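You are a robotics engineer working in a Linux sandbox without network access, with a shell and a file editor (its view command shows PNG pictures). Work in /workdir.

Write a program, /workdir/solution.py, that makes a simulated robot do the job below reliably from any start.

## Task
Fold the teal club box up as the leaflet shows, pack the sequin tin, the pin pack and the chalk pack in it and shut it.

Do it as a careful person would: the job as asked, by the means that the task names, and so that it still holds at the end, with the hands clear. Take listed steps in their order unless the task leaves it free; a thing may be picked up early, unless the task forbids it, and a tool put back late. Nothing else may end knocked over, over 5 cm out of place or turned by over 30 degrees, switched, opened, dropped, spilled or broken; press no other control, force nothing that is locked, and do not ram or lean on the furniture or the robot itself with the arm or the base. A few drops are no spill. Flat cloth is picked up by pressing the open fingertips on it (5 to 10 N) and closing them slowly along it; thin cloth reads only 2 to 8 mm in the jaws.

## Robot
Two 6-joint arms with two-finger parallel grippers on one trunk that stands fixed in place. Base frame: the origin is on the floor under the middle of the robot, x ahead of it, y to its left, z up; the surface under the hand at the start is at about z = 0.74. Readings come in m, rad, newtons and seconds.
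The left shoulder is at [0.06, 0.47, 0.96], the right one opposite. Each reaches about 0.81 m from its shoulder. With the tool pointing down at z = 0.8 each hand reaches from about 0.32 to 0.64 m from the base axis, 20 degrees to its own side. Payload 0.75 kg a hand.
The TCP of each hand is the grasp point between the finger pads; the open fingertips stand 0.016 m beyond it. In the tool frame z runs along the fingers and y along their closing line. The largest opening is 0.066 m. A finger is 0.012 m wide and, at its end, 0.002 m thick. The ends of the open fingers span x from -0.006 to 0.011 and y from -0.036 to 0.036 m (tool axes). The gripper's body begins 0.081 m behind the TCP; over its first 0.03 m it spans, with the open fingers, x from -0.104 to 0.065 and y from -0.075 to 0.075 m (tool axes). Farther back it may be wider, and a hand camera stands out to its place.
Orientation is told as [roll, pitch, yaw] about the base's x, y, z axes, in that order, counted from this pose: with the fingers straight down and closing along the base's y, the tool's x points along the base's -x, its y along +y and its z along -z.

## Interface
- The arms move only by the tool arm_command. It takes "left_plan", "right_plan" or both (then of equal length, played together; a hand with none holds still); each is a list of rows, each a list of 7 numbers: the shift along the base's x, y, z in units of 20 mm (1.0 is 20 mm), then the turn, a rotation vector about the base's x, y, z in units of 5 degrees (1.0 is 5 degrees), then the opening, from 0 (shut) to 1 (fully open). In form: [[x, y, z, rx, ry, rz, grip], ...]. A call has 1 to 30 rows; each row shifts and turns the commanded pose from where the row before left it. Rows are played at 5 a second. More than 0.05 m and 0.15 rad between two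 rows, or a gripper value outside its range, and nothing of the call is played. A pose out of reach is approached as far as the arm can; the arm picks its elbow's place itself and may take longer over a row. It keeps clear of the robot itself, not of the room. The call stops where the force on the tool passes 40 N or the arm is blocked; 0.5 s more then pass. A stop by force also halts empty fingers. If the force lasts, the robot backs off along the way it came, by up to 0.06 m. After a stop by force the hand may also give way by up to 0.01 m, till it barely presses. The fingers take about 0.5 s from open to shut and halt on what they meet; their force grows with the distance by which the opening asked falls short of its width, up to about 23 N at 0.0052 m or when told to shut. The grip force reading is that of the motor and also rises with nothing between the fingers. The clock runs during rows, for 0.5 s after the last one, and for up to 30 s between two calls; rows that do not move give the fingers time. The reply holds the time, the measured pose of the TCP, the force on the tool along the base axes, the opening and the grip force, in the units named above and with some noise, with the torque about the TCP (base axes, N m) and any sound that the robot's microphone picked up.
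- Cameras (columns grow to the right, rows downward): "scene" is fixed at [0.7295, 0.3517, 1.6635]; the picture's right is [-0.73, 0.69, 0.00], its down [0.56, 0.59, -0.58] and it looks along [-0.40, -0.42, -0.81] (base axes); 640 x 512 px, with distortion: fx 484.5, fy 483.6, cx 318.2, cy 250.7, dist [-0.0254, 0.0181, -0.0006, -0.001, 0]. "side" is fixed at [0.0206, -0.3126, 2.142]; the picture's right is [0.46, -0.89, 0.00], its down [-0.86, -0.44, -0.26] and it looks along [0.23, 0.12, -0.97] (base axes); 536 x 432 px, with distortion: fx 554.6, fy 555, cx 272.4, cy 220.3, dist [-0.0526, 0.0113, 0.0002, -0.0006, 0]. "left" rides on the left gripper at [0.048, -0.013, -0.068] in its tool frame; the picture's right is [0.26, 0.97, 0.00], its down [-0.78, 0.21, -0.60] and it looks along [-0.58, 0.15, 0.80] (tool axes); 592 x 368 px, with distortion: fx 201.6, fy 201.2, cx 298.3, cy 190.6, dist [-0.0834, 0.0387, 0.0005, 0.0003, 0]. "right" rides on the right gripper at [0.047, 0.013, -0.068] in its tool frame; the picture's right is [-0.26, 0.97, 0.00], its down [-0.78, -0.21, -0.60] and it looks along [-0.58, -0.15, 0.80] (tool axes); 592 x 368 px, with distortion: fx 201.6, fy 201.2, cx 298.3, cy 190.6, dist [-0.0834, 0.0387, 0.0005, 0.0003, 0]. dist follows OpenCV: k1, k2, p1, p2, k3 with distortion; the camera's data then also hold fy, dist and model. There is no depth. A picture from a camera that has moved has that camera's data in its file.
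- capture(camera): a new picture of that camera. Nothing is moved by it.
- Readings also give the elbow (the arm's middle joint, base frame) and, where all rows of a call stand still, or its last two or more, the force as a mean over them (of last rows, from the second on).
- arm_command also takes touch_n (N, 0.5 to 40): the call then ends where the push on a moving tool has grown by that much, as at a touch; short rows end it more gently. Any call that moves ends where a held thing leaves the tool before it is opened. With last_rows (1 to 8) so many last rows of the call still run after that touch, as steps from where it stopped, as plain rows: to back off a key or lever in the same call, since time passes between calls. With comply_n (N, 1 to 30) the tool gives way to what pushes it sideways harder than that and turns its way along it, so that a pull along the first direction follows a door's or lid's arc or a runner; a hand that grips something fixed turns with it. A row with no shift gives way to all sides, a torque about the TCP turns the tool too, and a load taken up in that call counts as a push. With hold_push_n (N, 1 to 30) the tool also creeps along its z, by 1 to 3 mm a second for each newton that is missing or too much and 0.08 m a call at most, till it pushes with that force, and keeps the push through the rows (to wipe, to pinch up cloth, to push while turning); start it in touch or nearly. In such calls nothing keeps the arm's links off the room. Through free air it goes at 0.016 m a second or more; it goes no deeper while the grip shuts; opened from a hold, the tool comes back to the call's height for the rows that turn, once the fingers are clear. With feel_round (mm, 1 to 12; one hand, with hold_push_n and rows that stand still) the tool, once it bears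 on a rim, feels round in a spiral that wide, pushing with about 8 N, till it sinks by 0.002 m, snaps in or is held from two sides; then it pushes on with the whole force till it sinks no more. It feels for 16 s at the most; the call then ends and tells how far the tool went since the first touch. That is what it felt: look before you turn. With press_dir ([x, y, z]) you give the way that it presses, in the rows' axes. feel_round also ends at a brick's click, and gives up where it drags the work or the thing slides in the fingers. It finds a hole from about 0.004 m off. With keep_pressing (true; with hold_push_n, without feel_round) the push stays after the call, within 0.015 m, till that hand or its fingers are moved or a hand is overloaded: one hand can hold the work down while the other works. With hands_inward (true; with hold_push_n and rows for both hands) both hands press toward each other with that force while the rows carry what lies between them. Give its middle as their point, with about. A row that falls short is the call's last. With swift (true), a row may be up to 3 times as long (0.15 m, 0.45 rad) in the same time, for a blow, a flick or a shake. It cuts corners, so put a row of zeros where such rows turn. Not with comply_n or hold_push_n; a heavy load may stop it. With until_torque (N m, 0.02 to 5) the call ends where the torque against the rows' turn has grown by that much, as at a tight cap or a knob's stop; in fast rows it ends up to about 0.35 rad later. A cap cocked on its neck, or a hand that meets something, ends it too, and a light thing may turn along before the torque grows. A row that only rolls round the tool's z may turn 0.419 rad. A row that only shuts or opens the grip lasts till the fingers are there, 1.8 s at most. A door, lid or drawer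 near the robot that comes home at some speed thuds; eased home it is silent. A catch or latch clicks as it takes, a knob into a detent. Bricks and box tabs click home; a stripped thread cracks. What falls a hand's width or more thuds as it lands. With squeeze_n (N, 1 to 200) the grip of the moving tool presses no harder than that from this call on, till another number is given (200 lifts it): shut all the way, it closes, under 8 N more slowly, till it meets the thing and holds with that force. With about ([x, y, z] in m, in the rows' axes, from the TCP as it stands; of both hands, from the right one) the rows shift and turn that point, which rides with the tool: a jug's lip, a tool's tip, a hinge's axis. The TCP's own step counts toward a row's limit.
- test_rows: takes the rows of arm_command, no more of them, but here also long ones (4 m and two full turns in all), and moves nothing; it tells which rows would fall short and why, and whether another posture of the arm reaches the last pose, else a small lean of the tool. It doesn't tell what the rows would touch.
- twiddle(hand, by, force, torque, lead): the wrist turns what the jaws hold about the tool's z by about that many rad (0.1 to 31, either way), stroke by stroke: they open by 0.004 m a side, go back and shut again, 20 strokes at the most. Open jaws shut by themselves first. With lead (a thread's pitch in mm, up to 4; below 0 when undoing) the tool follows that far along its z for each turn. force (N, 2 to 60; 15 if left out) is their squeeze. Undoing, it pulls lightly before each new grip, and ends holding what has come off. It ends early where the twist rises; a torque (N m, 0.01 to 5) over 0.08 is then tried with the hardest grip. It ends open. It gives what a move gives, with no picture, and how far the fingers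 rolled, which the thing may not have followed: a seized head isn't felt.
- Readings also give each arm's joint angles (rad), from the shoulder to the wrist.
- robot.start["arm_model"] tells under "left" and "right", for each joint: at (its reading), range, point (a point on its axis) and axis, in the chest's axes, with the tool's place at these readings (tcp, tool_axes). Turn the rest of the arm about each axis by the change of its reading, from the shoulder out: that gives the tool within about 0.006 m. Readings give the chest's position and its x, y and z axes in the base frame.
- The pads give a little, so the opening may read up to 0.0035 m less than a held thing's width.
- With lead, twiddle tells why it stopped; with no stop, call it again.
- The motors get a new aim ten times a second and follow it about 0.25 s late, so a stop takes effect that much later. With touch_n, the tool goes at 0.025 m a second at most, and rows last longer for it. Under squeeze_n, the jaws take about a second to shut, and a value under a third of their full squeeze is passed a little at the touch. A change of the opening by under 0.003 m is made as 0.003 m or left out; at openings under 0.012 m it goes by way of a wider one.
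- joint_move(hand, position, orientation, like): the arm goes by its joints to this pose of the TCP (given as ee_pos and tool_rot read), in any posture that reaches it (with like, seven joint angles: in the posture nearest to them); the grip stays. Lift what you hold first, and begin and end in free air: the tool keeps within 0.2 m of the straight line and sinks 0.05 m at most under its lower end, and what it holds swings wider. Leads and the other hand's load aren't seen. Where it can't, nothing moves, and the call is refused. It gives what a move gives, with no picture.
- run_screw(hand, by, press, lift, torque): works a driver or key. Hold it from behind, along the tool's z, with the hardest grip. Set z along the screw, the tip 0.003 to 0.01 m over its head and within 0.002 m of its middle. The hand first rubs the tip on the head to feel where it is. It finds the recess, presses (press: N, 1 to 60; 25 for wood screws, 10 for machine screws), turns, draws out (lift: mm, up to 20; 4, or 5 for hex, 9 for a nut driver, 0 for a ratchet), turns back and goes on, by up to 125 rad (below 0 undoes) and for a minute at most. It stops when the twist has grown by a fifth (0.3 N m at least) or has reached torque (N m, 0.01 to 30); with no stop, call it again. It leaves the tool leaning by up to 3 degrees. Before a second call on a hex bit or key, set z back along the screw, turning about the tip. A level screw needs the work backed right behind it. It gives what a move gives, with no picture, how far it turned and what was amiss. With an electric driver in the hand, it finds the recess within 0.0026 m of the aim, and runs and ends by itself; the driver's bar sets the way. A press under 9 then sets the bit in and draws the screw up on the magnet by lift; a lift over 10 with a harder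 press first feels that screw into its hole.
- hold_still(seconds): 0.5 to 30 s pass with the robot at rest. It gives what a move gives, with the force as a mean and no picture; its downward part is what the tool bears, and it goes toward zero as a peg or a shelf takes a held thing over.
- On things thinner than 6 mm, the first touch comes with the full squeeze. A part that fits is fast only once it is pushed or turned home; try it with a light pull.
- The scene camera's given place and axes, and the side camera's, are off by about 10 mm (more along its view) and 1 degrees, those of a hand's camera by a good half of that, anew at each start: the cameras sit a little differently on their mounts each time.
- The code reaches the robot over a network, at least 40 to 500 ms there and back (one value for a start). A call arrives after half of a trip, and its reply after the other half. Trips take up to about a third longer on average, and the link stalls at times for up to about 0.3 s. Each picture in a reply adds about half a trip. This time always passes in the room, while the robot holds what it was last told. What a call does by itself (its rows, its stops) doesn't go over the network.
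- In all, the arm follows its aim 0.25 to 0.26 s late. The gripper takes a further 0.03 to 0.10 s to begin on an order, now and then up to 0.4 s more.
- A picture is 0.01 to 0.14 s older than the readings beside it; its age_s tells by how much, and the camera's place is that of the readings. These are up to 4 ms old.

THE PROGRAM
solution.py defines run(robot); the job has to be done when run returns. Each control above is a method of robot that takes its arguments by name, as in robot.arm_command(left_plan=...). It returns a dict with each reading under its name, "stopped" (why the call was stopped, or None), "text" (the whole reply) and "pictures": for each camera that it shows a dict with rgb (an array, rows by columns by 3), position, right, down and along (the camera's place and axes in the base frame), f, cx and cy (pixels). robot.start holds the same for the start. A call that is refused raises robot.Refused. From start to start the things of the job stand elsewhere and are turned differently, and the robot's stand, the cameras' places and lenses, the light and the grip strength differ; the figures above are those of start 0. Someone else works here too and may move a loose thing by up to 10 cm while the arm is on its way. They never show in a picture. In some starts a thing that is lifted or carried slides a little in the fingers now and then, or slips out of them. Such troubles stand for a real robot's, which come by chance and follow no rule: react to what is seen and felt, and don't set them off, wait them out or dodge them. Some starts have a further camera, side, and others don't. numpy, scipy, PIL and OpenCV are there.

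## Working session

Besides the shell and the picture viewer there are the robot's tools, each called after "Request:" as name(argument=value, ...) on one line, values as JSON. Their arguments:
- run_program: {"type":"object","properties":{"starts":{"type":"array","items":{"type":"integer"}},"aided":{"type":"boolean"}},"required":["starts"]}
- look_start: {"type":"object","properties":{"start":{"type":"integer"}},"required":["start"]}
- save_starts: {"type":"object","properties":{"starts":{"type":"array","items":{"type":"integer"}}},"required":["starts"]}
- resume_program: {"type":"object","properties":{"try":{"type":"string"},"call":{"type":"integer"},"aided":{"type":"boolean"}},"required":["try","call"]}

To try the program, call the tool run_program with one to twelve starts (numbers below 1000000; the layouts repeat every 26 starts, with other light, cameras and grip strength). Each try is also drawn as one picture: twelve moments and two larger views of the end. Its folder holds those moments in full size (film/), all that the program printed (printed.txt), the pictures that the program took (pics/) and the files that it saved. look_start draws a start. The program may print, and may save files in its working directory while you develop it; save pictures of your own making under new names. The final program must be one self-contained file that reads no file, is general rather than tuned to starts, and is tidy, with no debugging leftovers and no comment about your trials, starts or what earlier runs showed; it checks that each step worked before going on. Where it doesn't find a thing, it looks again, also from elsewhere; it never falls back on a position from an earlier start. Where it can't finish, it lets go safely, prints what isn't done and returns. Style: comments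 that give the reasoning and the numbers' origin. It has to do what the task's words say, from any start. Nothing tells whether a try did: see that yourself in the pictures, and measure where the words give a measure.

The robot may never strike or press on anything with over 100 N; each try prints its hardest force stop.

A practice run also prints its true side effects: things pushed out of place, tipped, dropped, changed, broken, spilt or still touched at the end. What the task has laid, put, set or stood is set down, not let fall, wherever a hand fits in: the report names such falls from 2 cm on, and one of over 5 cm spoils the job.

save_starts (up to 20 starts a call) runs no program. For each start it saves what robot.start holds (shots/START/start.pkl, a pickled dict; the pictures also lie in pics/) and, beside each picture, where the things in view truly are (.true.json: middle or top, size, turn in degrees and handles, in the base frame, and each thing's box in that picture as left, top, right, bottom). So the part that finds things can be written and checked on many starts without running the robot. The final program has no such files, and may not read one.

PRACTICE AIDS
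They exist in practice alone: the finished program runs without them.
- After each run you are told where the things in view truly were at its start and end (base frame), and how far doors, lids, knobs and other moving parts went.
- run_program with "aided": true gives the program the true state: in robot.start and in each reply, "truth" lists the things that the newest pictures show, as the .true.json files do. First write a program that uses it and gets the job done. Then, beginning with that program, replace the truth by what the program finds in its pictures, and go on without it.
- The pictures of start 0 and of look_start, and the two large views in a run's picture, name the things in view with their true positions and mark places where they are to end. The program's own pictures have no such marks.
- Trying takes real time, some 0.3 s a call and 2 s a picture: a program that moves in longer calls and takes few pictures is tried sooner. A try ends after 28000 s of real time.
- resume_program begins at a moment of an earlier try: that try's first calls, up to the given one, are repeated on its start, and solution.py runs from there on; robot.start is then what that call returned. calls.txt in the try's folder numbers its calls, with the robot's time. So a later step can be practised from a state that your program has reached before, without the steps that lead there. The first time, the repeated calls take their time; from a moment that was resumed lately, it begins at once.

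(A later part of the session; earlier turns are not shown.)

View /tmp/m.jpg

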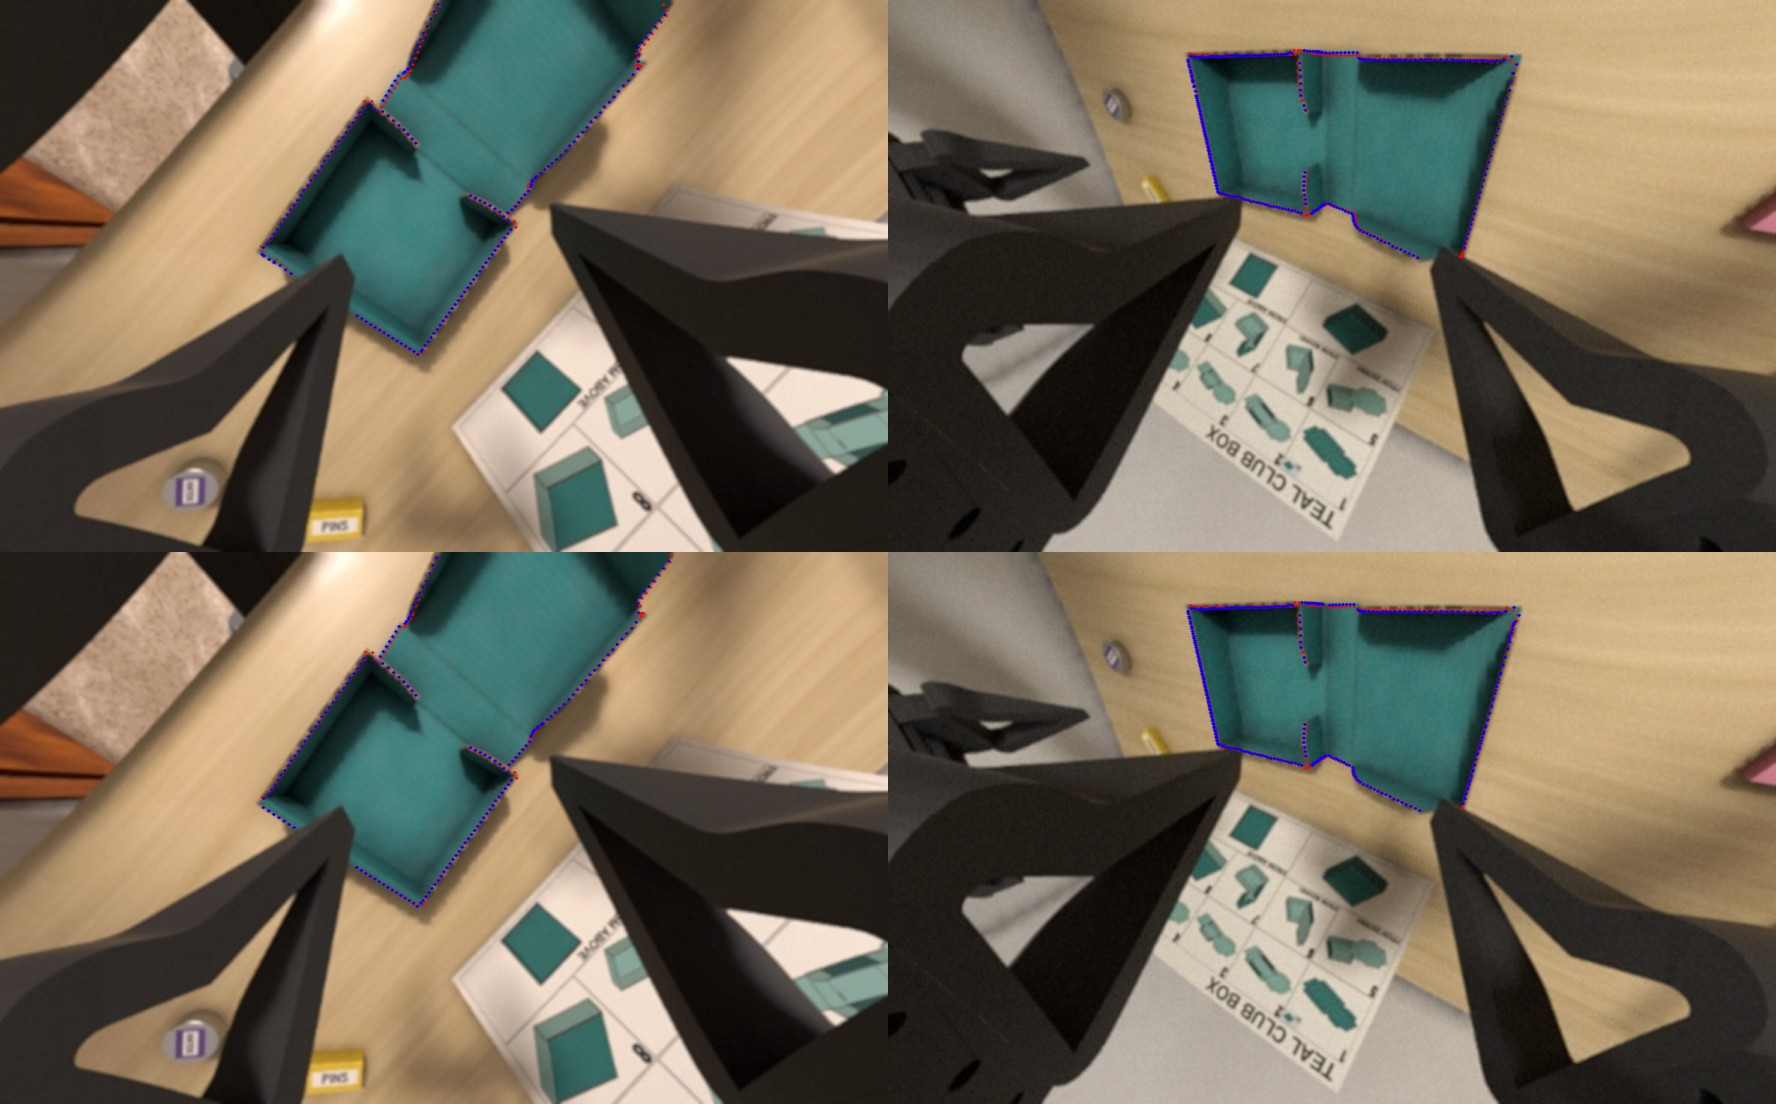

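```bash
cd /workdir/dev; for s in 1041 1043 1044 1046 1052 1054 1056 1057 1059; do echo "#### $s"; sed -n '/mark wings/,$p' ../runs/083_start$s/out.txt | grep "^box\|^tilt\|^back\|^SET" | sed 's/ tip .*| F/ F/' | cut -c1-130; done
```

```text
#### 1041
tilt 1180s l F -1 2 -5 | 51.5 4.5 92.9 91.2
box c455 1191s q93 403 -135 6.1 (-1 -0 0.4) back 18 lid 0
back 1220s l F -1 4 0 | 90.6 19.2
box c471 1243s q88 403 -135 6.2 (-1 -1 0.4) back 33/28 lid 0/3 flap 52 lfe 83/90
box c483 1272s q92 401 -7 2.8 (-2 49 25.5) lfe 82/90
box c509 1315s q90 401 -7 2.8 (-2 -1 0.2) lfe 81/90
box c536 1359s q92 401 -7 2.8 (-2 -1 0.1) lfe 81/90
box c563 1401s q90 401 -7 2.9 (-2 -0 0.1) lfe 81/90
box c577 1439s q89 401 -5 2.7 (-3 2 0.1) front 86/90 back 92 lid 65 flap 53 lbe 82/90
box c594 1490s q96 400 -3 1.9 (-3 2 -0.0) back 89 lid 96 flap 86
box c603 1520s q87 398 -5 2.0 (-4 1 0.2) back 87 lid 95 flap 86
#### 1043
tilt 1164s l F 0 3 -2 | 48.9 6.9 93.0 93.4
box c475 1175s q76 424 -133 5.6 (-4 4 0.4) back 0/17 lid 22/-1 flap 55/65
tilt 1204s l F -1 3 -4 | 57.8 -3.2 93.3 93.4
box c490 1217s q80 425 -134 5.1 (-3 3 -0.2) back 0/21 lid 27/-1 flap 54/65
tilt 1244s l F -1 3 -8 | 59.2 -4.2 93.0 93.3
box c505 1257s q78 424 -134 5.3 (-4 3 0.5) back 0/22 lid 29/-1 flap 55/65 lfe 79/90 lw 84/90
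tilt 1289s l F -1 3 -10 | 59.8 -4.6 93.0 93.3
box c520 1300s q76 424 -133 5.0 (-3 3 0.0) back 0/23 lid 29/-1 flap 51/65 lfe 76/90 lw 82/90
tilt 1332s l F -1 4 -5 | 58.8 -4.6 93.0 93.3
box c536 1345s q74 424 -134 4.9 (-4 2 0.2) back 0/23 lid 28/-1 flap 52/65 rw 87/93 lfe 77/90 lw 82/90
tilt 1375s l F -0 3 -8 | 59.4 -4.5 93.1 93.3
box c551 1388s q76 425 -132 4.6 (-2 3 0.1) back 0/22 lid 29/-1 flap 52/65 rw 96 lfe 76/90 lw 81/90
tilt 1418s l F -2 3 -8 | 60.2 -4.2 93.4 93.2
box c567 1434s q86 424 -133 4.3 (-5 2 0.5) back 20 lid 0 flap 56/65 lfe 78/90 lw 91
back 1463s l F -2 4 0 | 90.6 19.1
box c583 1486s q89 424 -133 4.0 (-5 2 0.3) back 26 lid 6 flap 53 lfe 77/90
box c595 1514s q93 403 -8 2.0 (-15 51 27.0) lfe 77/90
box c626 1559s q87 402 -8 2.0 (-8 2 -0.2) lfe 79/90
box c651 1604s q87 402 -8 2.0 (-8 2 -0.0) lfe 82/90
box c684 1662s q87 402 -8 2.0 (-8 2 0.0) lfe 82/90
box c699 1712s q88 402 -6 1.9 (-7 4 0.2) back 93 lid 64 flap 57 rs 96/90
box c716 1761s q95 404 -3 1.8 (-6 4 0.2) back 89 lid 96 flap 86
box c726 1790s q89 402 -4 2.0 (-7 3 0.4) back 87 lid 96 flap 86
#### 1044
tilt 1266s r F 3 5 0 | 0.0 5.8 93.2 92.9
box c434 1280s q80 420 135 174.3 (1 1 0.2) back 18 lid 0
back 1310s r F 2 4 0 | 90.6 20.2
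box c450 1336s q86 419 135 174.3 (-1 2 0.3) back 32/28 lid 0/4 flap 55
box c462 1369s q92 398 4 177.5 (-4 -26 -2.2) 
box c490 1430s q93 398 5 177.4 (-0 -0 0.2) 
box c518 1490s q92 398 5 177.4 (-0 -1 0.2) 
box c549 1552s q92 398 4 177.4 (-0 -1 0.2) 
box c562 1588s q91 400 4 177.9 (-1 -2 -0.1) back 93 lid 62/65 flap 56 rw 85/90
box c578 1638s q99 400 1 177.8 (-1 -2 0.1) back 89 lid 91/95 flap 86
box c587 1668s q99 400 1 177.8 (-1 -1 0.1) back 89 lid 93 flap 86
#### 1046
tilt 1222s l F -2 3 -3 | 50.5 5.9 93.1 93.2
box c424 1234s q87 418 -135 5.2 (-2 -1 -0.2) back 17 lid 0
back 1264s l F -1 3 1 | 90.6 19.6
box c440 1288s q89 416 -135 5.1 (-4 -2 -0.5) back 30 lid 0/4 flap 53
box c452 1321s q95 397 -5 1.5 (-10 50 26.7) 
box c480 1378s q86 396 -6 1.4 (-5 -1 -0.6) 
box c505 1430s q87 396 -6 1.4 (-5 -1 -0.6) lfe 81/90
box c532 1493s q93 397 -6 1.8 (-4 -2 -0.2) lfe 82/90
box c547 1542s q91 398 -5 1.4 (-4 2 -0.4) back 93 lid 64 flap 56
box c565 1598s q86 395 -4 0.8 (-6 -0 -0.4) back 88 lid 96 flap 86 ls 96/90
box c575 1633s q85 395 -5 0.8 (-6 -1 -0.5) back 87 lid 96 flap 86
#### 1052
tilt 1311s l F -1 2 -5 | 50.5 5.6 92.2 94.8
box c418 1326s q78 421 -133 6.1 (-2 3 0.9) back 15/19 lid 6/-1 flap 63/70
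back 1361s l F -1 3 0 | 90.6 20.1
box c434 1386s q91 419 -134 5.4 (-3 3 0.3) back 29 lid 6 flap 55
box c446 1422s q93 401 -6 3.3 (-9 53 28.1) 
box c473 1480s q94 400 -6 3.0 (-4 2 0.2) 
box c504 1538s q94 401 -6 3.2 (-3 2 0.4) 
box c532 1600s q93 400 -6 3.0 (-4 2 0.3) 
box c547 1654s q90 400 -5 3.1 (-5 4 0.5) back 93 lid 63 flap 57
box c565 1714s q90 400 -4 3.0 (-5 3 0.4) back 87 lid 94 flap 86
box c574 1744s q90 400 -5 3.0 (-4 3 0.4) back 87 lid 94 flap 86
#### 1054
tilt 1027s l F -1 2 -5 | 52.3 3.4 93.6 92.5
box c391 1040s q83 419 -138 5.6 (4 -12 -0.9) back 18 lid 0 flap 83/67 lfe 83/90
back 1070s l F -2 4 0 | 90.6 20.6
box c407 1092s q84 417 -139 5.5 (2 -13 -1.2) back 33/29 lid 0/4 flap 53 lfe 83/90
box c419 1122s q91 401 -4 2.8 (-2 42 27.1) lfe 81/90
box c445 1162s q91 401 -3 2.8 (5 -10 -1.0) lfe 80/90
box c473 1208s q93 401 -3 2.8 (4 -10 -1.0) lfe 80/90
box c501 1257s q93 401 -4 2.8 (4 -10 -1.0) lfe 80/90
box c516 1304s q92 400 -4 2.1 (4 -10 -1.7) back 92 lid 64 flap 56 lbe 82/90
box c534 1358s q93 397 -4 2.0 (1 -10 -1.3) back 88 lid 93 flap 86 ls 95/90
box c543 1383s q88 401 -3 2.2 (5 -9 -1.3) back 90 lid 92/95 flap 86 ls 96/90
#### 1056
tilt 1243s l F -1 3 -4 | 51.6 4.9 93.1 92.6
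box c446 1257s q88 406 -137 5.5 (-0 -7 -0.2) back 16 lid 4/-1
back 1284s l F -2 4 0 | 90.6 20.4
box c462 1308s q86 405 -136 5.4 (-1 -7 -0.3) back 26 lid 10/4 flap 52/57
box c474 1340s q90 401 -8 2.2 (-1 20 -1.9) lid 0/4
box c505 1393s q93 402 -7 2.3 (-0 -5 -0.5) 
box c536 1439s q92 401 -7 2.2 (-1 -5 -0.5) 
box c568 1496s q89 400 -7 1.9 (-2 -4 -1.0) 
box c584 1554s q86 402 -9 1.4 (-1 -5 -0.9) back 91 lid 67 flap 56 rs 96/90
box c601 1606s q90 402 -9 1.2 (-1 -4 -0.5) back 86 lid 96 flap 86 rbe 96/89
box c611 1639s q86 400 -10 1.3 (-2 -5 -0.5) back 88 lid 93 flap 86 rbe 97/89
#### 1057
tilt 1457s l F -1 2 -1 | 49.2 7.3 92.7 94.3
box c495 1471s q77 405 -135 5.0 (0 -3 -0.5) back 0/18 lid 20/-1 rw 88/94 lw 84/92
tilt 1507s l F -3 5 -5 | 60.8 -5.5 92.9 94.3
box c511 1520s q83 406 -137 4.7 (1 -4 -0.3) back 22 lid 0 rw 96 lw 90
back 1553s l F -2 4 0 | 90.6 19.6
box c527 1577s q92 405 -137 4.7 (0 -5 -0.2) back 28 lid 7/4 flap 56
box c539 1610s q94 398 -6 2.8 (-2 48 27.3) lid 0/4
SETBACK the sequin tin is not gripped across its width
box c561 1654s q89 398 -6 2.8 (1 -4 -0.2) 
box c593 1723s q92 398 -6 2.9 (1 -4 -0.1) 
box c619 1770s q92 398 -6 2.9 (2 -5 -0.1) lfe 82/90
box c650 1833s q90 398 -6 3.0 (2 -4 -0.1) lfe 81/90
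box c665 1886s q91 397 -7 2.7 (0 -3 -0.4) back 93 lid 63 flap 56
box c682 1938s q88 399 -6 2.5 (3 -3 -0.3) back 89 lid 91/95 flap 86 rbe 97/90
box c691 1968s q90 396 -7 2.6 (-0 -4 -0.1) back 88 lid 93 flap 86 rbe 96/90
#### 1059
tilt 1093s r F 3 6 0 | 0.0 7.0 94.2 93.2
box c392 1110s q85 421 137 -186.5 (-6 8 0.2) back 17 lid 0
back 1141s r F 2 5 -0 | 90.6 20.8
box c408 1164s q88 420 137 -186.5 (-7 8 0.4) back 24/28 lid 12/4 flap 45/55
back 1200s r F 1 4 0 | 90.6 21.2
box c425 1223s q91 419 135 -186.4 (-8 6 0.6) back 35 lid 3 flap 53
box c437 1257s q77 396 5 -183.3 (-11 -19 -1.8) back 28/33 lid 15/6
box c464 1313s q94 398 5 -183.3 (-5 8 0.7) rfe 82/90
box c495 1384s q89 398 4 -183.3 (-5 7 0.6) lid 6 rfe 82/90
SETBACK the chalk pack is not gripped across its width
box c513 1421s q78 397 3 -183.3 (-6 6 0.6) lid 0/6 rfe 80/90
box c540 1472s q80 397 4 -183.6 (-6 6 0.5) rfe 82/90
box c554 1513s q91 402 6 -183.8 (-5 6 -0.2) back 92 lid 64 flap 53
box c570 1560s q91 402 8 -183.7 (-7 8 0.9) back 85 lid 95 flap 86
box c579 1589s q89 406 5 -184.0 (-3 5 0.5) back 89 lid 91/95 flap 86
```

```bash
cd /workdir/dev; for s in 1053 1057; do echo "#### $s"; grep -B7 -A6 "force on the tool passed" ../runs/083_start$s/out.txt | cut -c1-200; done; grep -h "^332\|^338" ../runs/083_start1053/calls.txt ../runs/083_start1057/calls.txt | cut -c1-200
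```

```text
#### 1053
square 930s l tip -88.3 50.0 36.2 | miss -0.2 2.9 -2.9 | F -4 1 -2 | 91.9
square 933s l tip -106.2 47.2 85.4 | miss -0.9 0.5 0.3 | F 0 0 -2 | 90.2
fit 430 500 {}
box c326 944s q86 406 -62 -0.4 (-1 3 0.7) front 56/50 top 0/9 rs 90 rfe 83/87 ls 91 lfe 81/87
pair 2 289 1.09 right 1.0 0.09 59.96
confirm 1 92
hold 964s l tip 23.3 49.9 18.1 | miss 1.3 -8.6 15.3 | F -1 -1 26 | 
STOP call 332 stopped in row 20 (left hand): the force on the tool passed its limit at 50 N (the readings are from after the stop); the commande
SETBACK the right hand was stopped
fit 142 400 {'inner': (22, 55), 'back': (8, 28), 'right front ear': (4, 23), 'right back ear': (7, 28), 'right wing': (1, 30), 'left front ear': (2, 22), 'left back ear': (1, 27), 'left wing': (11, 41
fit 235 418 {'right front ear': (4, 19), 'right back ear': (6, 28), 'right wing': (7, 26), 'left back ear': (6, 23), 'left wing': (16, 40)}
fit 240 416 {'right back ear': (6, 27), 'right wing': (6, 27), 'left back ear': (5, 23), 'left wing': (18, 39)}
box c343 994s q58 410 -37 -0.8 (-3 -21 -8.8) front 61/52 top 23/9 inner 25/4 lid 7/0 rs 89 rfe 60/87 rw 61/0 ls 93 lfe 55/87 lbe 19/91 lw 84
fit 301 519 {'right front ear': (2, 13), 'right back ear': (2, 27), 'left back ear': (7, 28), 'left wing': (9, 48)}
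#### 1057
square 987s l tip -86.7 43.4 37.6 | miss -0.5 3.8 -1.5 | F -4 -0 -2 | 92.0
square 989s l tip -104.2 40.1 87.0 | miss -1.8 0.5 1.4 | F -1 0 -2 | 90.1
fit 414 453 {}
box c332 1001s q91 402 -59 -0.4 (-1 -3 -0.4) top 6/14 rs 89 rfe 86 ls 92 lfe 86
pair 2 305 1.09 right 1.0 0.09 60.05
confirm 0 74
hold 1022s l tip 24.7 44.4 17.7 | miss 1.5 -7.0 14.8 | F -2 1 33 | 
STOP call 338 stopped in row 20 (left hand): the force on the tool passed its limit at 40 N (the readings are from after the stop); the commande
SETBACK the right hand was stopped
fit 185 346 {'back': (6, 19), 'right front ear': (3, 18), 'right back ear': (6, 27), 'left back ear': (0, 31)}
fit 273 360 {'left back ear': (13, 32)}
fit 284 368 {}
box c349 1053s q77 407 -2 -0.6 (1 8 -9.2) front 54 top 11/14 inner 0 rs 89 rfe 83/87 ls 91 lfe 20/87
confirm 0 60
332 970.5 s arm_command
338 988.8 s arm_command
332 1002.8 s capture
338 1029.1 s arm_command
```

```bash
cd /workdir/dev; for d in ../runs/083_start* ../runs/078_start*; do echo "${d##*/}: $(grep -B4 '^roll' $d/out.txt | grep '^pair\|^hold' | cut -c1-75 | tr '\n' ';')"; done; sed -n '/mark ears/,/mark front/p' ../runs/083_start1053/out.txt | grep "^box\|^pair\|^hold\|^SET" | cut -c1-170
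```

```text
083_start1041: pair 2 314 1.07 right 1.0 0.07 51.15;hold 856s l tip -3.8 56.6 1.0 | miss -1.4 0.5 -2.0 | F -5 9 25 | ;
083_start1043: pair 2 290 1.06 right 1.0 0.06 51.16;hold 748s l tip -9.1 57.3 0.1 | miss -2.6 -0.8 -2.9 | F -0 2 20 | ;pair 2 306 1.06 right 1.0 0.06 51.1;hold 858s l tip -7.8 58.1 0.1 | miss -1.5 0.7 -2.9 | F -0 2 20 | ;
083_start1044: pair 2 281 1.03 left 1.0 0.03 51.35;hold 927s r tip 0.2 56.2 3.1 | miss -0.6 -0.6 0.1 | F -1 -2 20 | ;
083_start1046: pair 2 300 1.12 right 1.0 0.12 55.64;hold 941s l tip -23.7 56.6 1.3 | miss 1.6 2.2 -1.7 | F 2 -1 22 |  | box 398;
083_start1052: pair 2 315 1.03 right 1.0 0.03 51.31;hold 1009s l tip -7.6 58.5 0.9 | miss -3.1 0.1 -2.1 | F -0 -2 18 | ;
083_start1053: pair 2 292 1.11 right 1.0 0.11 51.29;hold 1109s l tip -1.9 59.2 2.1 | miss -0.0 0.8 -0.8 | F 1 1 21 | ;
083_start1054: pair 2 303 1.07 right 1.0 0.07 51.29;hold 765s l tip 2.0 46.1 2.1 | miss -1.4 0.4 -0.9 | F 1 -2 19 | ;
083_start1055: pair 2 296 1.07 right 1.0 0.07 51.29;hold 822s l tip 2.6 54.5 2.0 | miss -0.5 0.4 -1.0 | F -1 -1 24 | ;
083_start1056: pair 2 285 1.06 right 1.0 0.06 51.15;hold 906s l tip 1.2 52.3 3.1 | miss 2.4 1.7 0.1 | F 1 -0 20 | ;
083_start1057: pair 2 299 1.07 right 1.0 0.07 60.82;hold 1101s l tip 23.6 42.3 17.0 | miss 0.9 -9.4 14.2 | F -1 -0 31 |  | box ;
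083_start1058: pair 2 307 1.08 right 1.0 0.08 51.28;hold 951s l tip 1.2 57.7 2.2 | miss -0.5 0.3 -0.8 | F 0 -1 20 | ;
083_start1059: pair 2 279 1.09 left 1.0 0.09 51.23;hold 813s r tip 6.4 50.3 5.2 | miss -0.3 0.8 2.2 | F 4 7 30 | ;
078_start122: pair 2 325 1.02 right 1.0 0.02 51.32;hold 820s l tip -0.2 58.9 1.0 | miss -2.8 1.3 -2.0 | F -2 4 26 | ;
078_start129: pair 2 482 1.9 right 1.0 0.9 42.72;hold 874s l tip -27.5 58.7 1.2 | miss -0.5 2.9 -1.8 | F 0 -1 20 |  | box 40;
078_start135: pair 2 311 1.01 right 1.0 0.01 51.33;hold 998s l tip 1.1 57.6 2.0 | miss -0.8 0.7 -1.0 | F -1 0 23 | ;
078_start136: 
078_start137: pair 2 274 1.03 right 1.0 0.03 51.33;hold 930s l tip 5.8 57.2 4.1 | miss -0.6 -0.4 1.1 | F -1 3 22 |  | box 398.;
078_start138: pair 2 286 1.05 right 1.0 0.05 51.29;hold 916s l tip -4.7 56.9 3.8 | miss -2.3 -0.8 0.8 | F -3 0 24 |  | box 405;
078_start139: pair 2 301 1.05 right 1.0 0.05 51.27;hold 714s l tip -3.2 56.2 1.4 | miss -3.4 1.0 -1.6 | F -2 1 21 | ;
078_start140: 
078_start141: pair 2 288 1.09 right 1.0 0.09 51.29;hold 874s l tip 6.7 58.7 1.4 | miss -2.1 1.9 -1.6 | F -1 -1 19 | ;
078_start142: pair 2 484 1.9 right 1.0 0.9 43.91;hold 799s l tip -32.4 59.5 1.6 | miss -2.3 1.3 -1.5 | F 1 -1 19 | ;
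078_start143: pair 2 304 1.05 right 1.0 0.05 51.29;hold 829s l tip -4.3 59.4 2.0 | miss -0.7 0.9 -0.9 | F -2 2 25 | ;
078_start145: pair 2 308 1.04 right 1.0 0.04 60.36;hold 855s l tip 27.7 52.8 19.9 | miss 5.0 -5.4 17.0 | F -2 4 28 |  | box 40;
pair 2 339 1.27 right 1.0 0.27 52.5
hold 819s l tip -2.7 58.3 1.5 | miss -0.6 0.1 -1.5 | F 0 3 22 | 
box c304 882s q87 406 -62 -0.3 (-1 3 0.7) front 57/52 top 0/9 inner 0/4 lfe 78
pair 20 1058 1.83 right 0.91 0.92 44.28
hold 898s l tip -37.0 11.2 1.9 | miss -0.4 -1.5 -1.1 | F 1 -3 23 |  | box 407.4 -65.6 -1.0 0.0
pair 73 1058 1.75 left 0.84 1.0 38.17
hold 922s r tip 33.2 -27.8 3.3 | miss -0.6 -1.3 0.3 | F -1 -0 22 | 
box c326 944s q86 406 -62 -0.4 (-1 3 0.7) front 56/50 top 0/9 rs 90 rfe 83/87 ls 91 lfe 81/87
pair 2 289 1.09 right 1.0 0.09 59.96
hold 964s l tip 23.3 49.9 18.1 | miss 1.3 -8.6 15.3 | F -1 -1 26 | 
SETBACK the right hand was stopped
box c343 994s q58 410 -37 -0.8 (-3 -21 -8.8) front 61/52 top 23/9 inner 25/4 lid 7/0 rs 89 rfe 60/87 rw 61/0 ls 93 lfe 55/87 lbe 19/91 lw 84
box c349 1016s q71 412 -9 -0.5 (-3 -5 1.0) front 48/52 top 15/9 inner 15/4 lid 0 rs 90 rfe 30/87 rbe 84/98 rw 48 ls 91 lfe 109/87 lbe 7/91 lw 32/0
box c362 1057s q74 403 -52 0.8 (-6 -18 9.8) top 5/9 inner 7 rfe 8/87 rbe 97 rw 0 lfe 81/85 lbe 92 lw 32/0
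box c375 1095s q86 401 -63 1.0 (-1 3 0.7) rfe 23/87 lw 0
pair 2 292 1.11 right 1.0 0.11 51.29
hold 1109s l tip -1.9 59.2 2.1 | miss -0.0 0.8 -0.8 | F 1 1 21 | 
box c394 1150s q91 402 -64 1.0 (-2 3 0.5) front 90 top 82 inner 98 rs 90 rfe 89 ls 91 lfe 90
```

```bash
cd /workdir/dev; cat a_kin.py b_rig.py
```

```text
"""Folds the teal club box from its flat blank, packs the three things in it and shuts it.

The arms are soft and their readings are some degrees off, so the program first calibrates them and their cameras on
the blank's outline. From then on it keeps a model of the box (its pose and the angle of each crease), plans every
stroke on that model, and matches the model to new pictures afterwards; a step that has not worked is done again.
Card springs back by about two fifths of a fold, so each panel is bent that much further than it is to stand. One hand
works while the other one holds the box to the table.

Lengths are in m, except those on the blank, which are in mm. Crease angles are in degrees from flat.
"""
from contextlib import suppress
from functools import cached_property
from itertools import product

import cv2
import numpy as np
from scipy.ndimage import map_coordinates
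from scipy.spatial import ConvexHull
from scipy.spatial.distance import cdist
from scipy.spatial.transform import Rotation

rad, deg, norm = np.radians, np.degrees, np.linalg.norm
MM = 1e-3
UP, ZERO = np.array([0., 0., 1.]), np.zeros(3)
TABLE = 0.74


def vec(*values):
    return np.array(values, float)


def unit(v):
    return v / (norm(v, axis=-1, keepdims=True) + 1e-12)


def spin(rotation_vector):
    return Rotation.from_rotvec(rotation_vector).as_matrix()


def turn_between(first, second):
    """The rotation vector, in base axes, that takes the first orientation to the second."""
    return Rotation.from_matrix(second @ np.swapaxes(first, -1, -2)).as_rotvec()


def about(axis, angle):
    """Rotation matrices about the coordinate axis 0, 1 or 2, for an array of angles."""
    i, j = (axis + 1) % 3, (axis + 2) % 3
    matrix = np.zeros(np.shape(angle) + (3, 3))
    matrix[..., axis, axis] = 1
    matrix[..., i, i] = matrix[..., j, j] = np.cos(angle)
    matrix[..., j, i] = np.sin(angle)
    matrix[..., i, j] = -np.sin(angle)
    return matrix


def steps(first, last, step):
    """Evenly spaced values from first to last, both included, at most step apart."""
    return np.linspace(first, last, int(np.ceil(np.abs(np.subtract(last, first)).max() / step - 1e-9)) + 1)


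def tool_axes(pointing, closing):
    """Tool orientation with the fingers along pointing and the jaws' line nearest to closing."""
    z = unit(pointing)
    y = unit(closing - z * (z @ closing))
    return np.column_stack([np.cross(y, z), y, z])


def level(azimuth):
    return vec(np.cos(rad(azimuth)), np.sin(rad(azimuth)), 0)


def leaning(heading, tilt):
    """The direction that is tilt degrees off straight down, toward the level direction heading."""
    return unit(heading * vec(1, 1, 0)) * np.sin(rad(tilt)) - UP * np.cos(rad(tilt))


# ---------------------------------------------------------------- the arms

# Link lengths and joint ranges as robot.start["arm_model"] gives them.
UPPER_ARM, ELBOW_OFFSET, FOREARM, TOOL = np.hypot(.3, .06), np.arctan2(.06, .3), .3, .1997
JOINT_LOW = vec(-3.054, -1.815, .035, -3.054, -1.833, -3.054)
JOINT_HIGH = vec(3.054, 1.2217, 3.107, 3.054, 2.199, 3.054)
FLANGE = np.array([[0, 0, 1.], [0, 1, 0], [-1, 0, 0]])
DOWN = np.diag([-1., 1, -1])
FULL_OPENING = .0659
FINGERTIP = vec(.0025, 0, .016)
TIP_HALF = vec(.0066, .0023)
# A finger's corners at its tip and 36 mm behind it, from the tip of its pad.
FINGER_CORNERS = np.array([[x, y, z] for xs, ys, z in (((-6.6, 6.6), (0, 2), 0), ((-17.5, 12.5), (0, 16), -36))
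                           for x in xs for y in ys]) * MM

# The servos: stiffness (N m / rad), the band in which friction holds a joint (rad),
# and the sag for each N m of the arm's own weight (rad).
STIFFNESS = vec(74, 220, 245, 62, 88, 12)
DEAD_BAND = rad([.22, .15, .33, .12, .1, .33])
LOAD_BAND = rad([0, .09, 0, 0, 0, 0])
SAG = rad([0, .14, .15, .6, .5, 0])

# The gripper as balls (x, y, z, radius; mm, tool axes). A finger's y counts from its pad.
FINGER_BALLS = np.array([[2, 2, 11, 4], [2, 4, 0, 7], [1, 8, -18, 11], [-9, 13, -40, 13], [12, 13, -40, 13],
                         [-13, 15, -60, 16], [16, 15, -58, 17]]) * MM
BODY_BALLS = np.array([[-2, y, -88, 21] for y in (-58, -29, 0, 29, 58)]
                      + [[-5, 0, -117, 31], [0, 0, -160, 32], [0, 0, -200, 30], [53, 0, -84, 22],
                         [-50, 0, -123, 15], [-87, -9, -116, 29], [-87, 9, -116, 29]]) * MM
LINK_SHARES = np.linspace(.15, 1, 7)[:, None]
BALL_RADII = np.r_[FINGER_BALLS[:, 3], FINGER_BALLS[:, 3], BODY_BALLS[:, 3], [.03] * 7, [.04] * 7]
FINGERS, TIPS = np.arange(len(BALL_RADII)) < 2 * len(FINGER_BALLS), BALL_RADII < .012


class Chain:
    """Kinematics of one arm. The left arm is the right one's mirror image. All work on arrays of poses."""

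    def __init__(self, name):
        self.name = name
        self.mirror = vec(1, -1 if name == 'left' else 1, 1)
        self.shoulder = vec(.06, -.47, .96) * self.mirror

    def links(self, q):
        """Elbow, wrist, TCP and tool axes for the joint angles q."""
        q = np.moveaxis(np.asarray(q), -1, 0)
        waist = about(2, q[0])
        elbow = (waist @ about(1, q[1] + ELBOW_OFFSET))[..., 2] * UPPER_ARM
        axes = waist @ about(1, q[1] + q[2] - np.pi / 2)
        wrist = elbow + axes[..., 0] * FOREARM
        axes = axes @ about(0, q[3]) @ about(1, q[4]) @ about(0, q[5]) @ FLANGE
        places = [p * self.mirror + self.shoulder for p in (elbow, wrist, wrist + axes[..., 2] * TOOL)]
        return *places, axes * np.outer(self.mirror, self.mirror)

    def pose(self, q):
        return self.links(q)[2:]

    def point(self, q, on_tool=FINGERTIP):
        place, axes = self.pose(q)
        return place + (axes @ np.asarray(on_tool)[..., None])[..., 0]

    def solve(self, place, axes):
        """Joint angles with the elbow up and the wrist bent down; a pose beyond reach gives a straight elbow."""
        axes = axes * np.outer(self.mirror, self.mirror)
        x, y, z = np.moveaxis((place - self.shoulder) * self.mirror - axes[..., 2] * TOOL, -1, 0)
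        span = np.clip(np.sqrt(x * x + y * y + z * z), .02, UPPER_ARM + FOREARM - 1e-9)
        q0 = np.arctan2(y, x)
        q1 = (np.arctan2(np.hypot(x, y), z) - ELBOW_OFFSET
              - np.arccos((UPPER_ARM ** 2 + span ** 2 - FOREARM ** 2) / (2 * UPPER_ARM * span)))
        q2 = ELBOW_OFFSET + np.arccos((span ** 2 - UPPER_ARM ** 2 - FOREARM ** 2) / (2 * UPPER_ARM * FOREARM))
        m = np.swapaxes(about(2, q0) @ about(1, q1 + q2 - np.pi / 2), -1, -2) @ axes @ FLANGE.T
        return np.stack([q0, q1, q2, np.arctan2(m[..., 1, 0], -m[..., 2, 0]), np.arccos(np.clip(m[..., 0, 0], -1, 1)),
                         np.arctan2(m[..., 0, 1], m[..., 0, 2])], -1)

    def torques(self, q, force, on_tool=FINGERTIP):
        """Joint torques with which a point of the tool pushes with that force."""
        here = self.point(q, on_tool)
        return np.stack([np.sum((self.point(q + nudge, on_tool) - here) * force, -1) / 1e-6
                         for nudge in np.eye(6) * 1e-6], -1)

    def weight(self, q):
        """The torques that the arm's own weight puts on the joints; its three links have 0.8, 0.7 and 0.9 kg."""
        def energy(angles):
            elbow, wrist, _, axes = self.links(angles)
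            return 9.81 * ((.8 * .7 + .7 * .45) * elbow + (.7 * .55 + .9) * wrist + .9 * .11 * axes[..., 2])[..., 2]
        return np.stack([(energy(q) - energy(q + nudge)) / 1e-6 for nudge in np.eye(6) * 1e-6], -1)

    def balls(self, q, opening):
        """Centres of the balls that stand for the arm, in the order of BALL_RADII."""
        elbow, wrist, place, axes = (a[..., None, :] if a.ndim == np.ndim(q) else a for a in self.links(q))
        finger = FINGER_BALLS[:, :3] + np.asarray(opening)[..., None, None] * vec(0, .5, 0)
        hand = [place + part @ np.swapaxes(axes, -1, -2) for part in (finger, finger * vec(1, -1, 1), BODY_BALLS[:, :3])]
        return np.concatenate(hand + [wrist + LINK_SHARES * (elbow - wrist),
                                      elbow + LINK_SHARES * (self.shoulder - elbow)], -2)


def joint_room(q):
    """The least room (rad) to a joint's limit, to the straight elbow or to the straight wrist, where control is poor."""
    low = np.maximum(JOINT_LOW, [-9, -9, ELBOW_OFFSET + .17, -2.2, .15, -9])
    high = np.minimum(JOINT_HIGH, [9, 9, 9, 2.2, 9, 9])
    return np.minimum(q - low, high - q).min(-1)


class Trouble(Exception):
    """A step could not be done; the text tells which."""


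class Path:
    """What one arm does row by row: its true joint angles, the torques it exerts there, and the jaws' opening."""

    def __init__(self, q, opening, torque=0.):
        self.q = np.atleast_2d(q)
        self.opening = np.broadcast_to(opening, len(self.q))
        self.torque = np.broadcast_to(torque, self.q.shape)

    def __len__(self):
        return len(self.q)

    def __add__(self, other):
        return Path(np.r_[self.q, other.q], np.r_[self.opening, other.opening], np.r_[self.torque, other.torque])

    def __getitem__(self, rows):
        return Path(self.q[rows], self.opening[rows], self.torque[rows])

    def held(self, rows):
        """The same with its last row kept up for so many more."""
        return self[np.minimum(np.arange(len(self) + rows), len(self) - 1)]


def pad(finger, opening):
    """The tip of the finger on the tool's +y (1) or -y side (-1), or the point between the tips (0)."""
    return FINGERTIP + np.multiply.outer(np.multiply(finger, opening), vec(0, .5, 0))


def camera_axes(picture):
    """A camera's right, down and along, made exactly square again after their rounding."""
    left, _, right = np.linalg.svd(np.column_stack([picture['right'], picture['down'], picture['along']]))
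    return left @ right


class Arm(Chain):
    """One arm with what is known of its errors. Its q is the true posture; its aim is in the readings' terms."""

    def __init__(self, name, reading):
        super().__init__(name)
        self.zero = np.zeros(6)       # true joint angles less the readings
        self.mount = np.zeros(6)      # the hand camera's true place and turn less the given ones, in tool axes
        self.read(reading)
        picture = reading['pictures'][name]
        self.camera = (vec(*picture['position']) - self.read_place) @ self.read_axes, self.read_axes.T @ camera_axes(picture)
        self.load = None              # points on what the jaws carry, in tool axes
        self.aim = self.read_place, DOWN
        self.aim_doubt = vec(1, 0)    # how much of the next miss is put down to the aim's place and to its turn
        self.goal = Path(self.q, FULL_OPENING)
        self.heading = np.zeros(6)    # the way each joint last went, against its friction
        self.trim = np.zeros(6)

    def read(self, reading):
        self.read_place = vec(*reading[self.name + '_ee_pos'])
        self.read_axes = Rotation.from_euler('xyz', reading[self.name + '_tool_rot']).as_matrix() @ DOWN
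        self.opening = reading[self.name + '_opening']
        self.force = vec(*reading[self.name + '_force'])

    @property
    def q(self):
        return self.solve(self.read_place, self.read_axes) + self.zero

    def postures(self, points, axes, opening, finger=0):
        """Joint angles at which a fingertip has its lowest corner at the points."""
        corner = np.abs(axes[..., 2, :2]) @ TIP_HALF[:, None] * UP
        return self.solve(points + corner - (axes @ pad(finger, opening)[..., None])[..., 0], axes)

    def trace(self, points, axes, opening, force=ZERO, finger=0):
        """The path on which a fingertip passes the points and pushes with that force."""
        points = np.atleast_2d(points)
        q = self.postures(points, np.broadcast_to(axes, (len(points), 3, 3)), opening, finger)
        return Path(q, opening, self.torques(q, force, pad(finger, opening)))

    def tip(self, finger=0):
        """Where a fingertip's lowest corner is now."""
        return self.point(self.q, pad(finger, self.opening)) - np.abs(self.pose(self.q)[1][2, :2]) @ TIP_HALF * UP

    def rows(self, path):
        """The rows of arm_command for a path. Each joint is aimed past its goal by its sag, its friction and the
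        twist that the wanted torque takes."""
        aims = []
        for q, change, torque, weight in zip(path.q, np.diff(np.r_[self.goal.q, path.q], axis=0), path.torque,
                                             self.weight(path.q)):
            # In a joint that stands still the friction fades, and the lead against it would turn into a push.
            fading = .3 if torque.any() and np.abs(change).max() < 1e-5 else 1
            self.heading = np.clip(self.heading * fading + change / rad(.08), -1, 1)
            aims.append(q + torque / STIFFNESS + self.heading * (DEAD_BAND + LOAD_BAND * np.abs(weight)) - SAG * weight)
        places, axes = self.pose(aims - self.zero + self.trim)
        places, axes = np.r_[[self.aim[0]], places], np.r_[[self.aim[1]], axes]
        self.aim, self.goal = (places[-1], axes[-1]), path[-1:]
        return np.c_[np.diff(places, axis=0) / .02, deg(turn_between(axes[:-1], axes[1:])) / 5,
                     np.clip(path.opening / FULL_OPENING, 0, 1) * (self.load is None)]

    def learn_aim(self):
        """The true aim is not told at the start or after a stop. A miss in free air shows how far off ours is."""
        (place, axes), (goal, goal_axes) = self.pose(self.q), self.pose(self.goal.q[-1])
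        self.aim = (self.aim[0] + self.aim_doubt[0] * (place - goal),
                    spin(self.aim_doubt[1] * turn_between(goal_axes, axes)) @ self.aim[1])
        self.aim_doubt = np.maximum(self.aim_doubt / (1 + self.aim_doubt), .08)


class Rig:
    """Both arms."""
    clicks = 0      # as many as the microphone has heard

    def __init__(self, robot):
        self.robot = robot
        self.reply = robot.start
        self.arms = {name: Arm(name, robot.start) for name in ('left', 'right')}

    def other(self, arm):
        return self.arms['left' if arm.name == 'right' else 'right']

    def take(self, reply):
        self.reply = reply
        self.clicks += sum(line.count('click') for line in reply['text'].splitlines() if line.startswith('heard'))
        for arm in self.arms.values():
            arm.read(reply)

    def command(self, plans, **options):
        """Sends the arms' rows and tells whether all of them were played."""
        try:
            self.take(self.robot.arm_command(**{arm.name + '_plan': rows for arm, rows in plans.items()}, **options))
        except self.robot.Refused:
            log('REFUSED', sys.exc_info()[1])
            return False
        stopped(self)
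        return not self.reply['stopped'] and 'out of reach' not in self.reply['text']

    def play(self, paths):
        """Plays the arms' paths together and tells whether they ran to their end."""
        length = max(map(len, paths.values()))
        plans = {arm: arm.rows(path.held(length - len(path))) for arm, path in paths.items()}
        # A row may go 0.05 m and 0.15 rad, which is 2.5 and 1.72 in its units; longer ones are split.
        parts = np.ceil(np.max([np.maximum(norm(p[:, :3], axis=1) / 2.45, norm(p[:, 3:6], axis=1) / 1.68)
                                for p in plans.values()] + [np.ones(length)], axis=0)).astype(int)
        plans = {arm: np.repeat(np.c_[p[:, :6] / parts[:, None], p[:, 6]], parts, axis=0) for arm, p in plans.items()}
        for first in range(0, parts.sum(), 30):
            if not self.command({arm: plan[first:first + 30].tolist() for arm, plan in plans.items()}):
                for arm in self.arms.values():
                    arm.aim, arm.aim_doubt = (arm.read_place, arm.read_axes), vec(1, 1)
                    arm.goal = Path(arm.q, arm.goal.opening)
                return False
        return True

    def jaws(self, arm, opening, **options):
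        """Opens or shuts the jaws with the arm at rest."""
        row = [0] * 6 + [min(opening / FULL_OPENING, 1)]
        self.command({arm: [row, row]}, **options)
        arm.goal = Path(arm.goal.q, opening, arm.goal.torque)

    def settle(self, arm, within=.6 * MM, tries=3):
        """Brings an arm that is in free air onto its goal."""
        for _ in range(tries):
            miss = arm.goal.q[-1] - arm.q
            if norm(arm.point(arm.goal.q[-1]) - arm.point(arm.q)) < within:
                break
            # A joint that has to turn back must cross its dead band first.
            back = (np.abs(miss) > rad(.06)) & (miss * arm.heading < 0)
            arm.heading = np.where(back, np.sign(miss), arm.heading)
            arm.trim = arm.trim + np.where(back, -.3, .8) * miss
            self.play({arm: arm.goal})


def swing(first, last, opening, pace=1.):
    """The path straight through joint space; at pace 1 a row turns no joint by more than 0.09 rad, the wrist's roll by
    0.14 rad."""
    rows = np.ceil((np.abs(last - first) / vec(.08, .08, .09, .14, .12, .14)).max() / pace) + 1
    share = np.arange(1, rows + 1)[:, None] / rows
    return Path(first + (last - first) * share, opening)
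```

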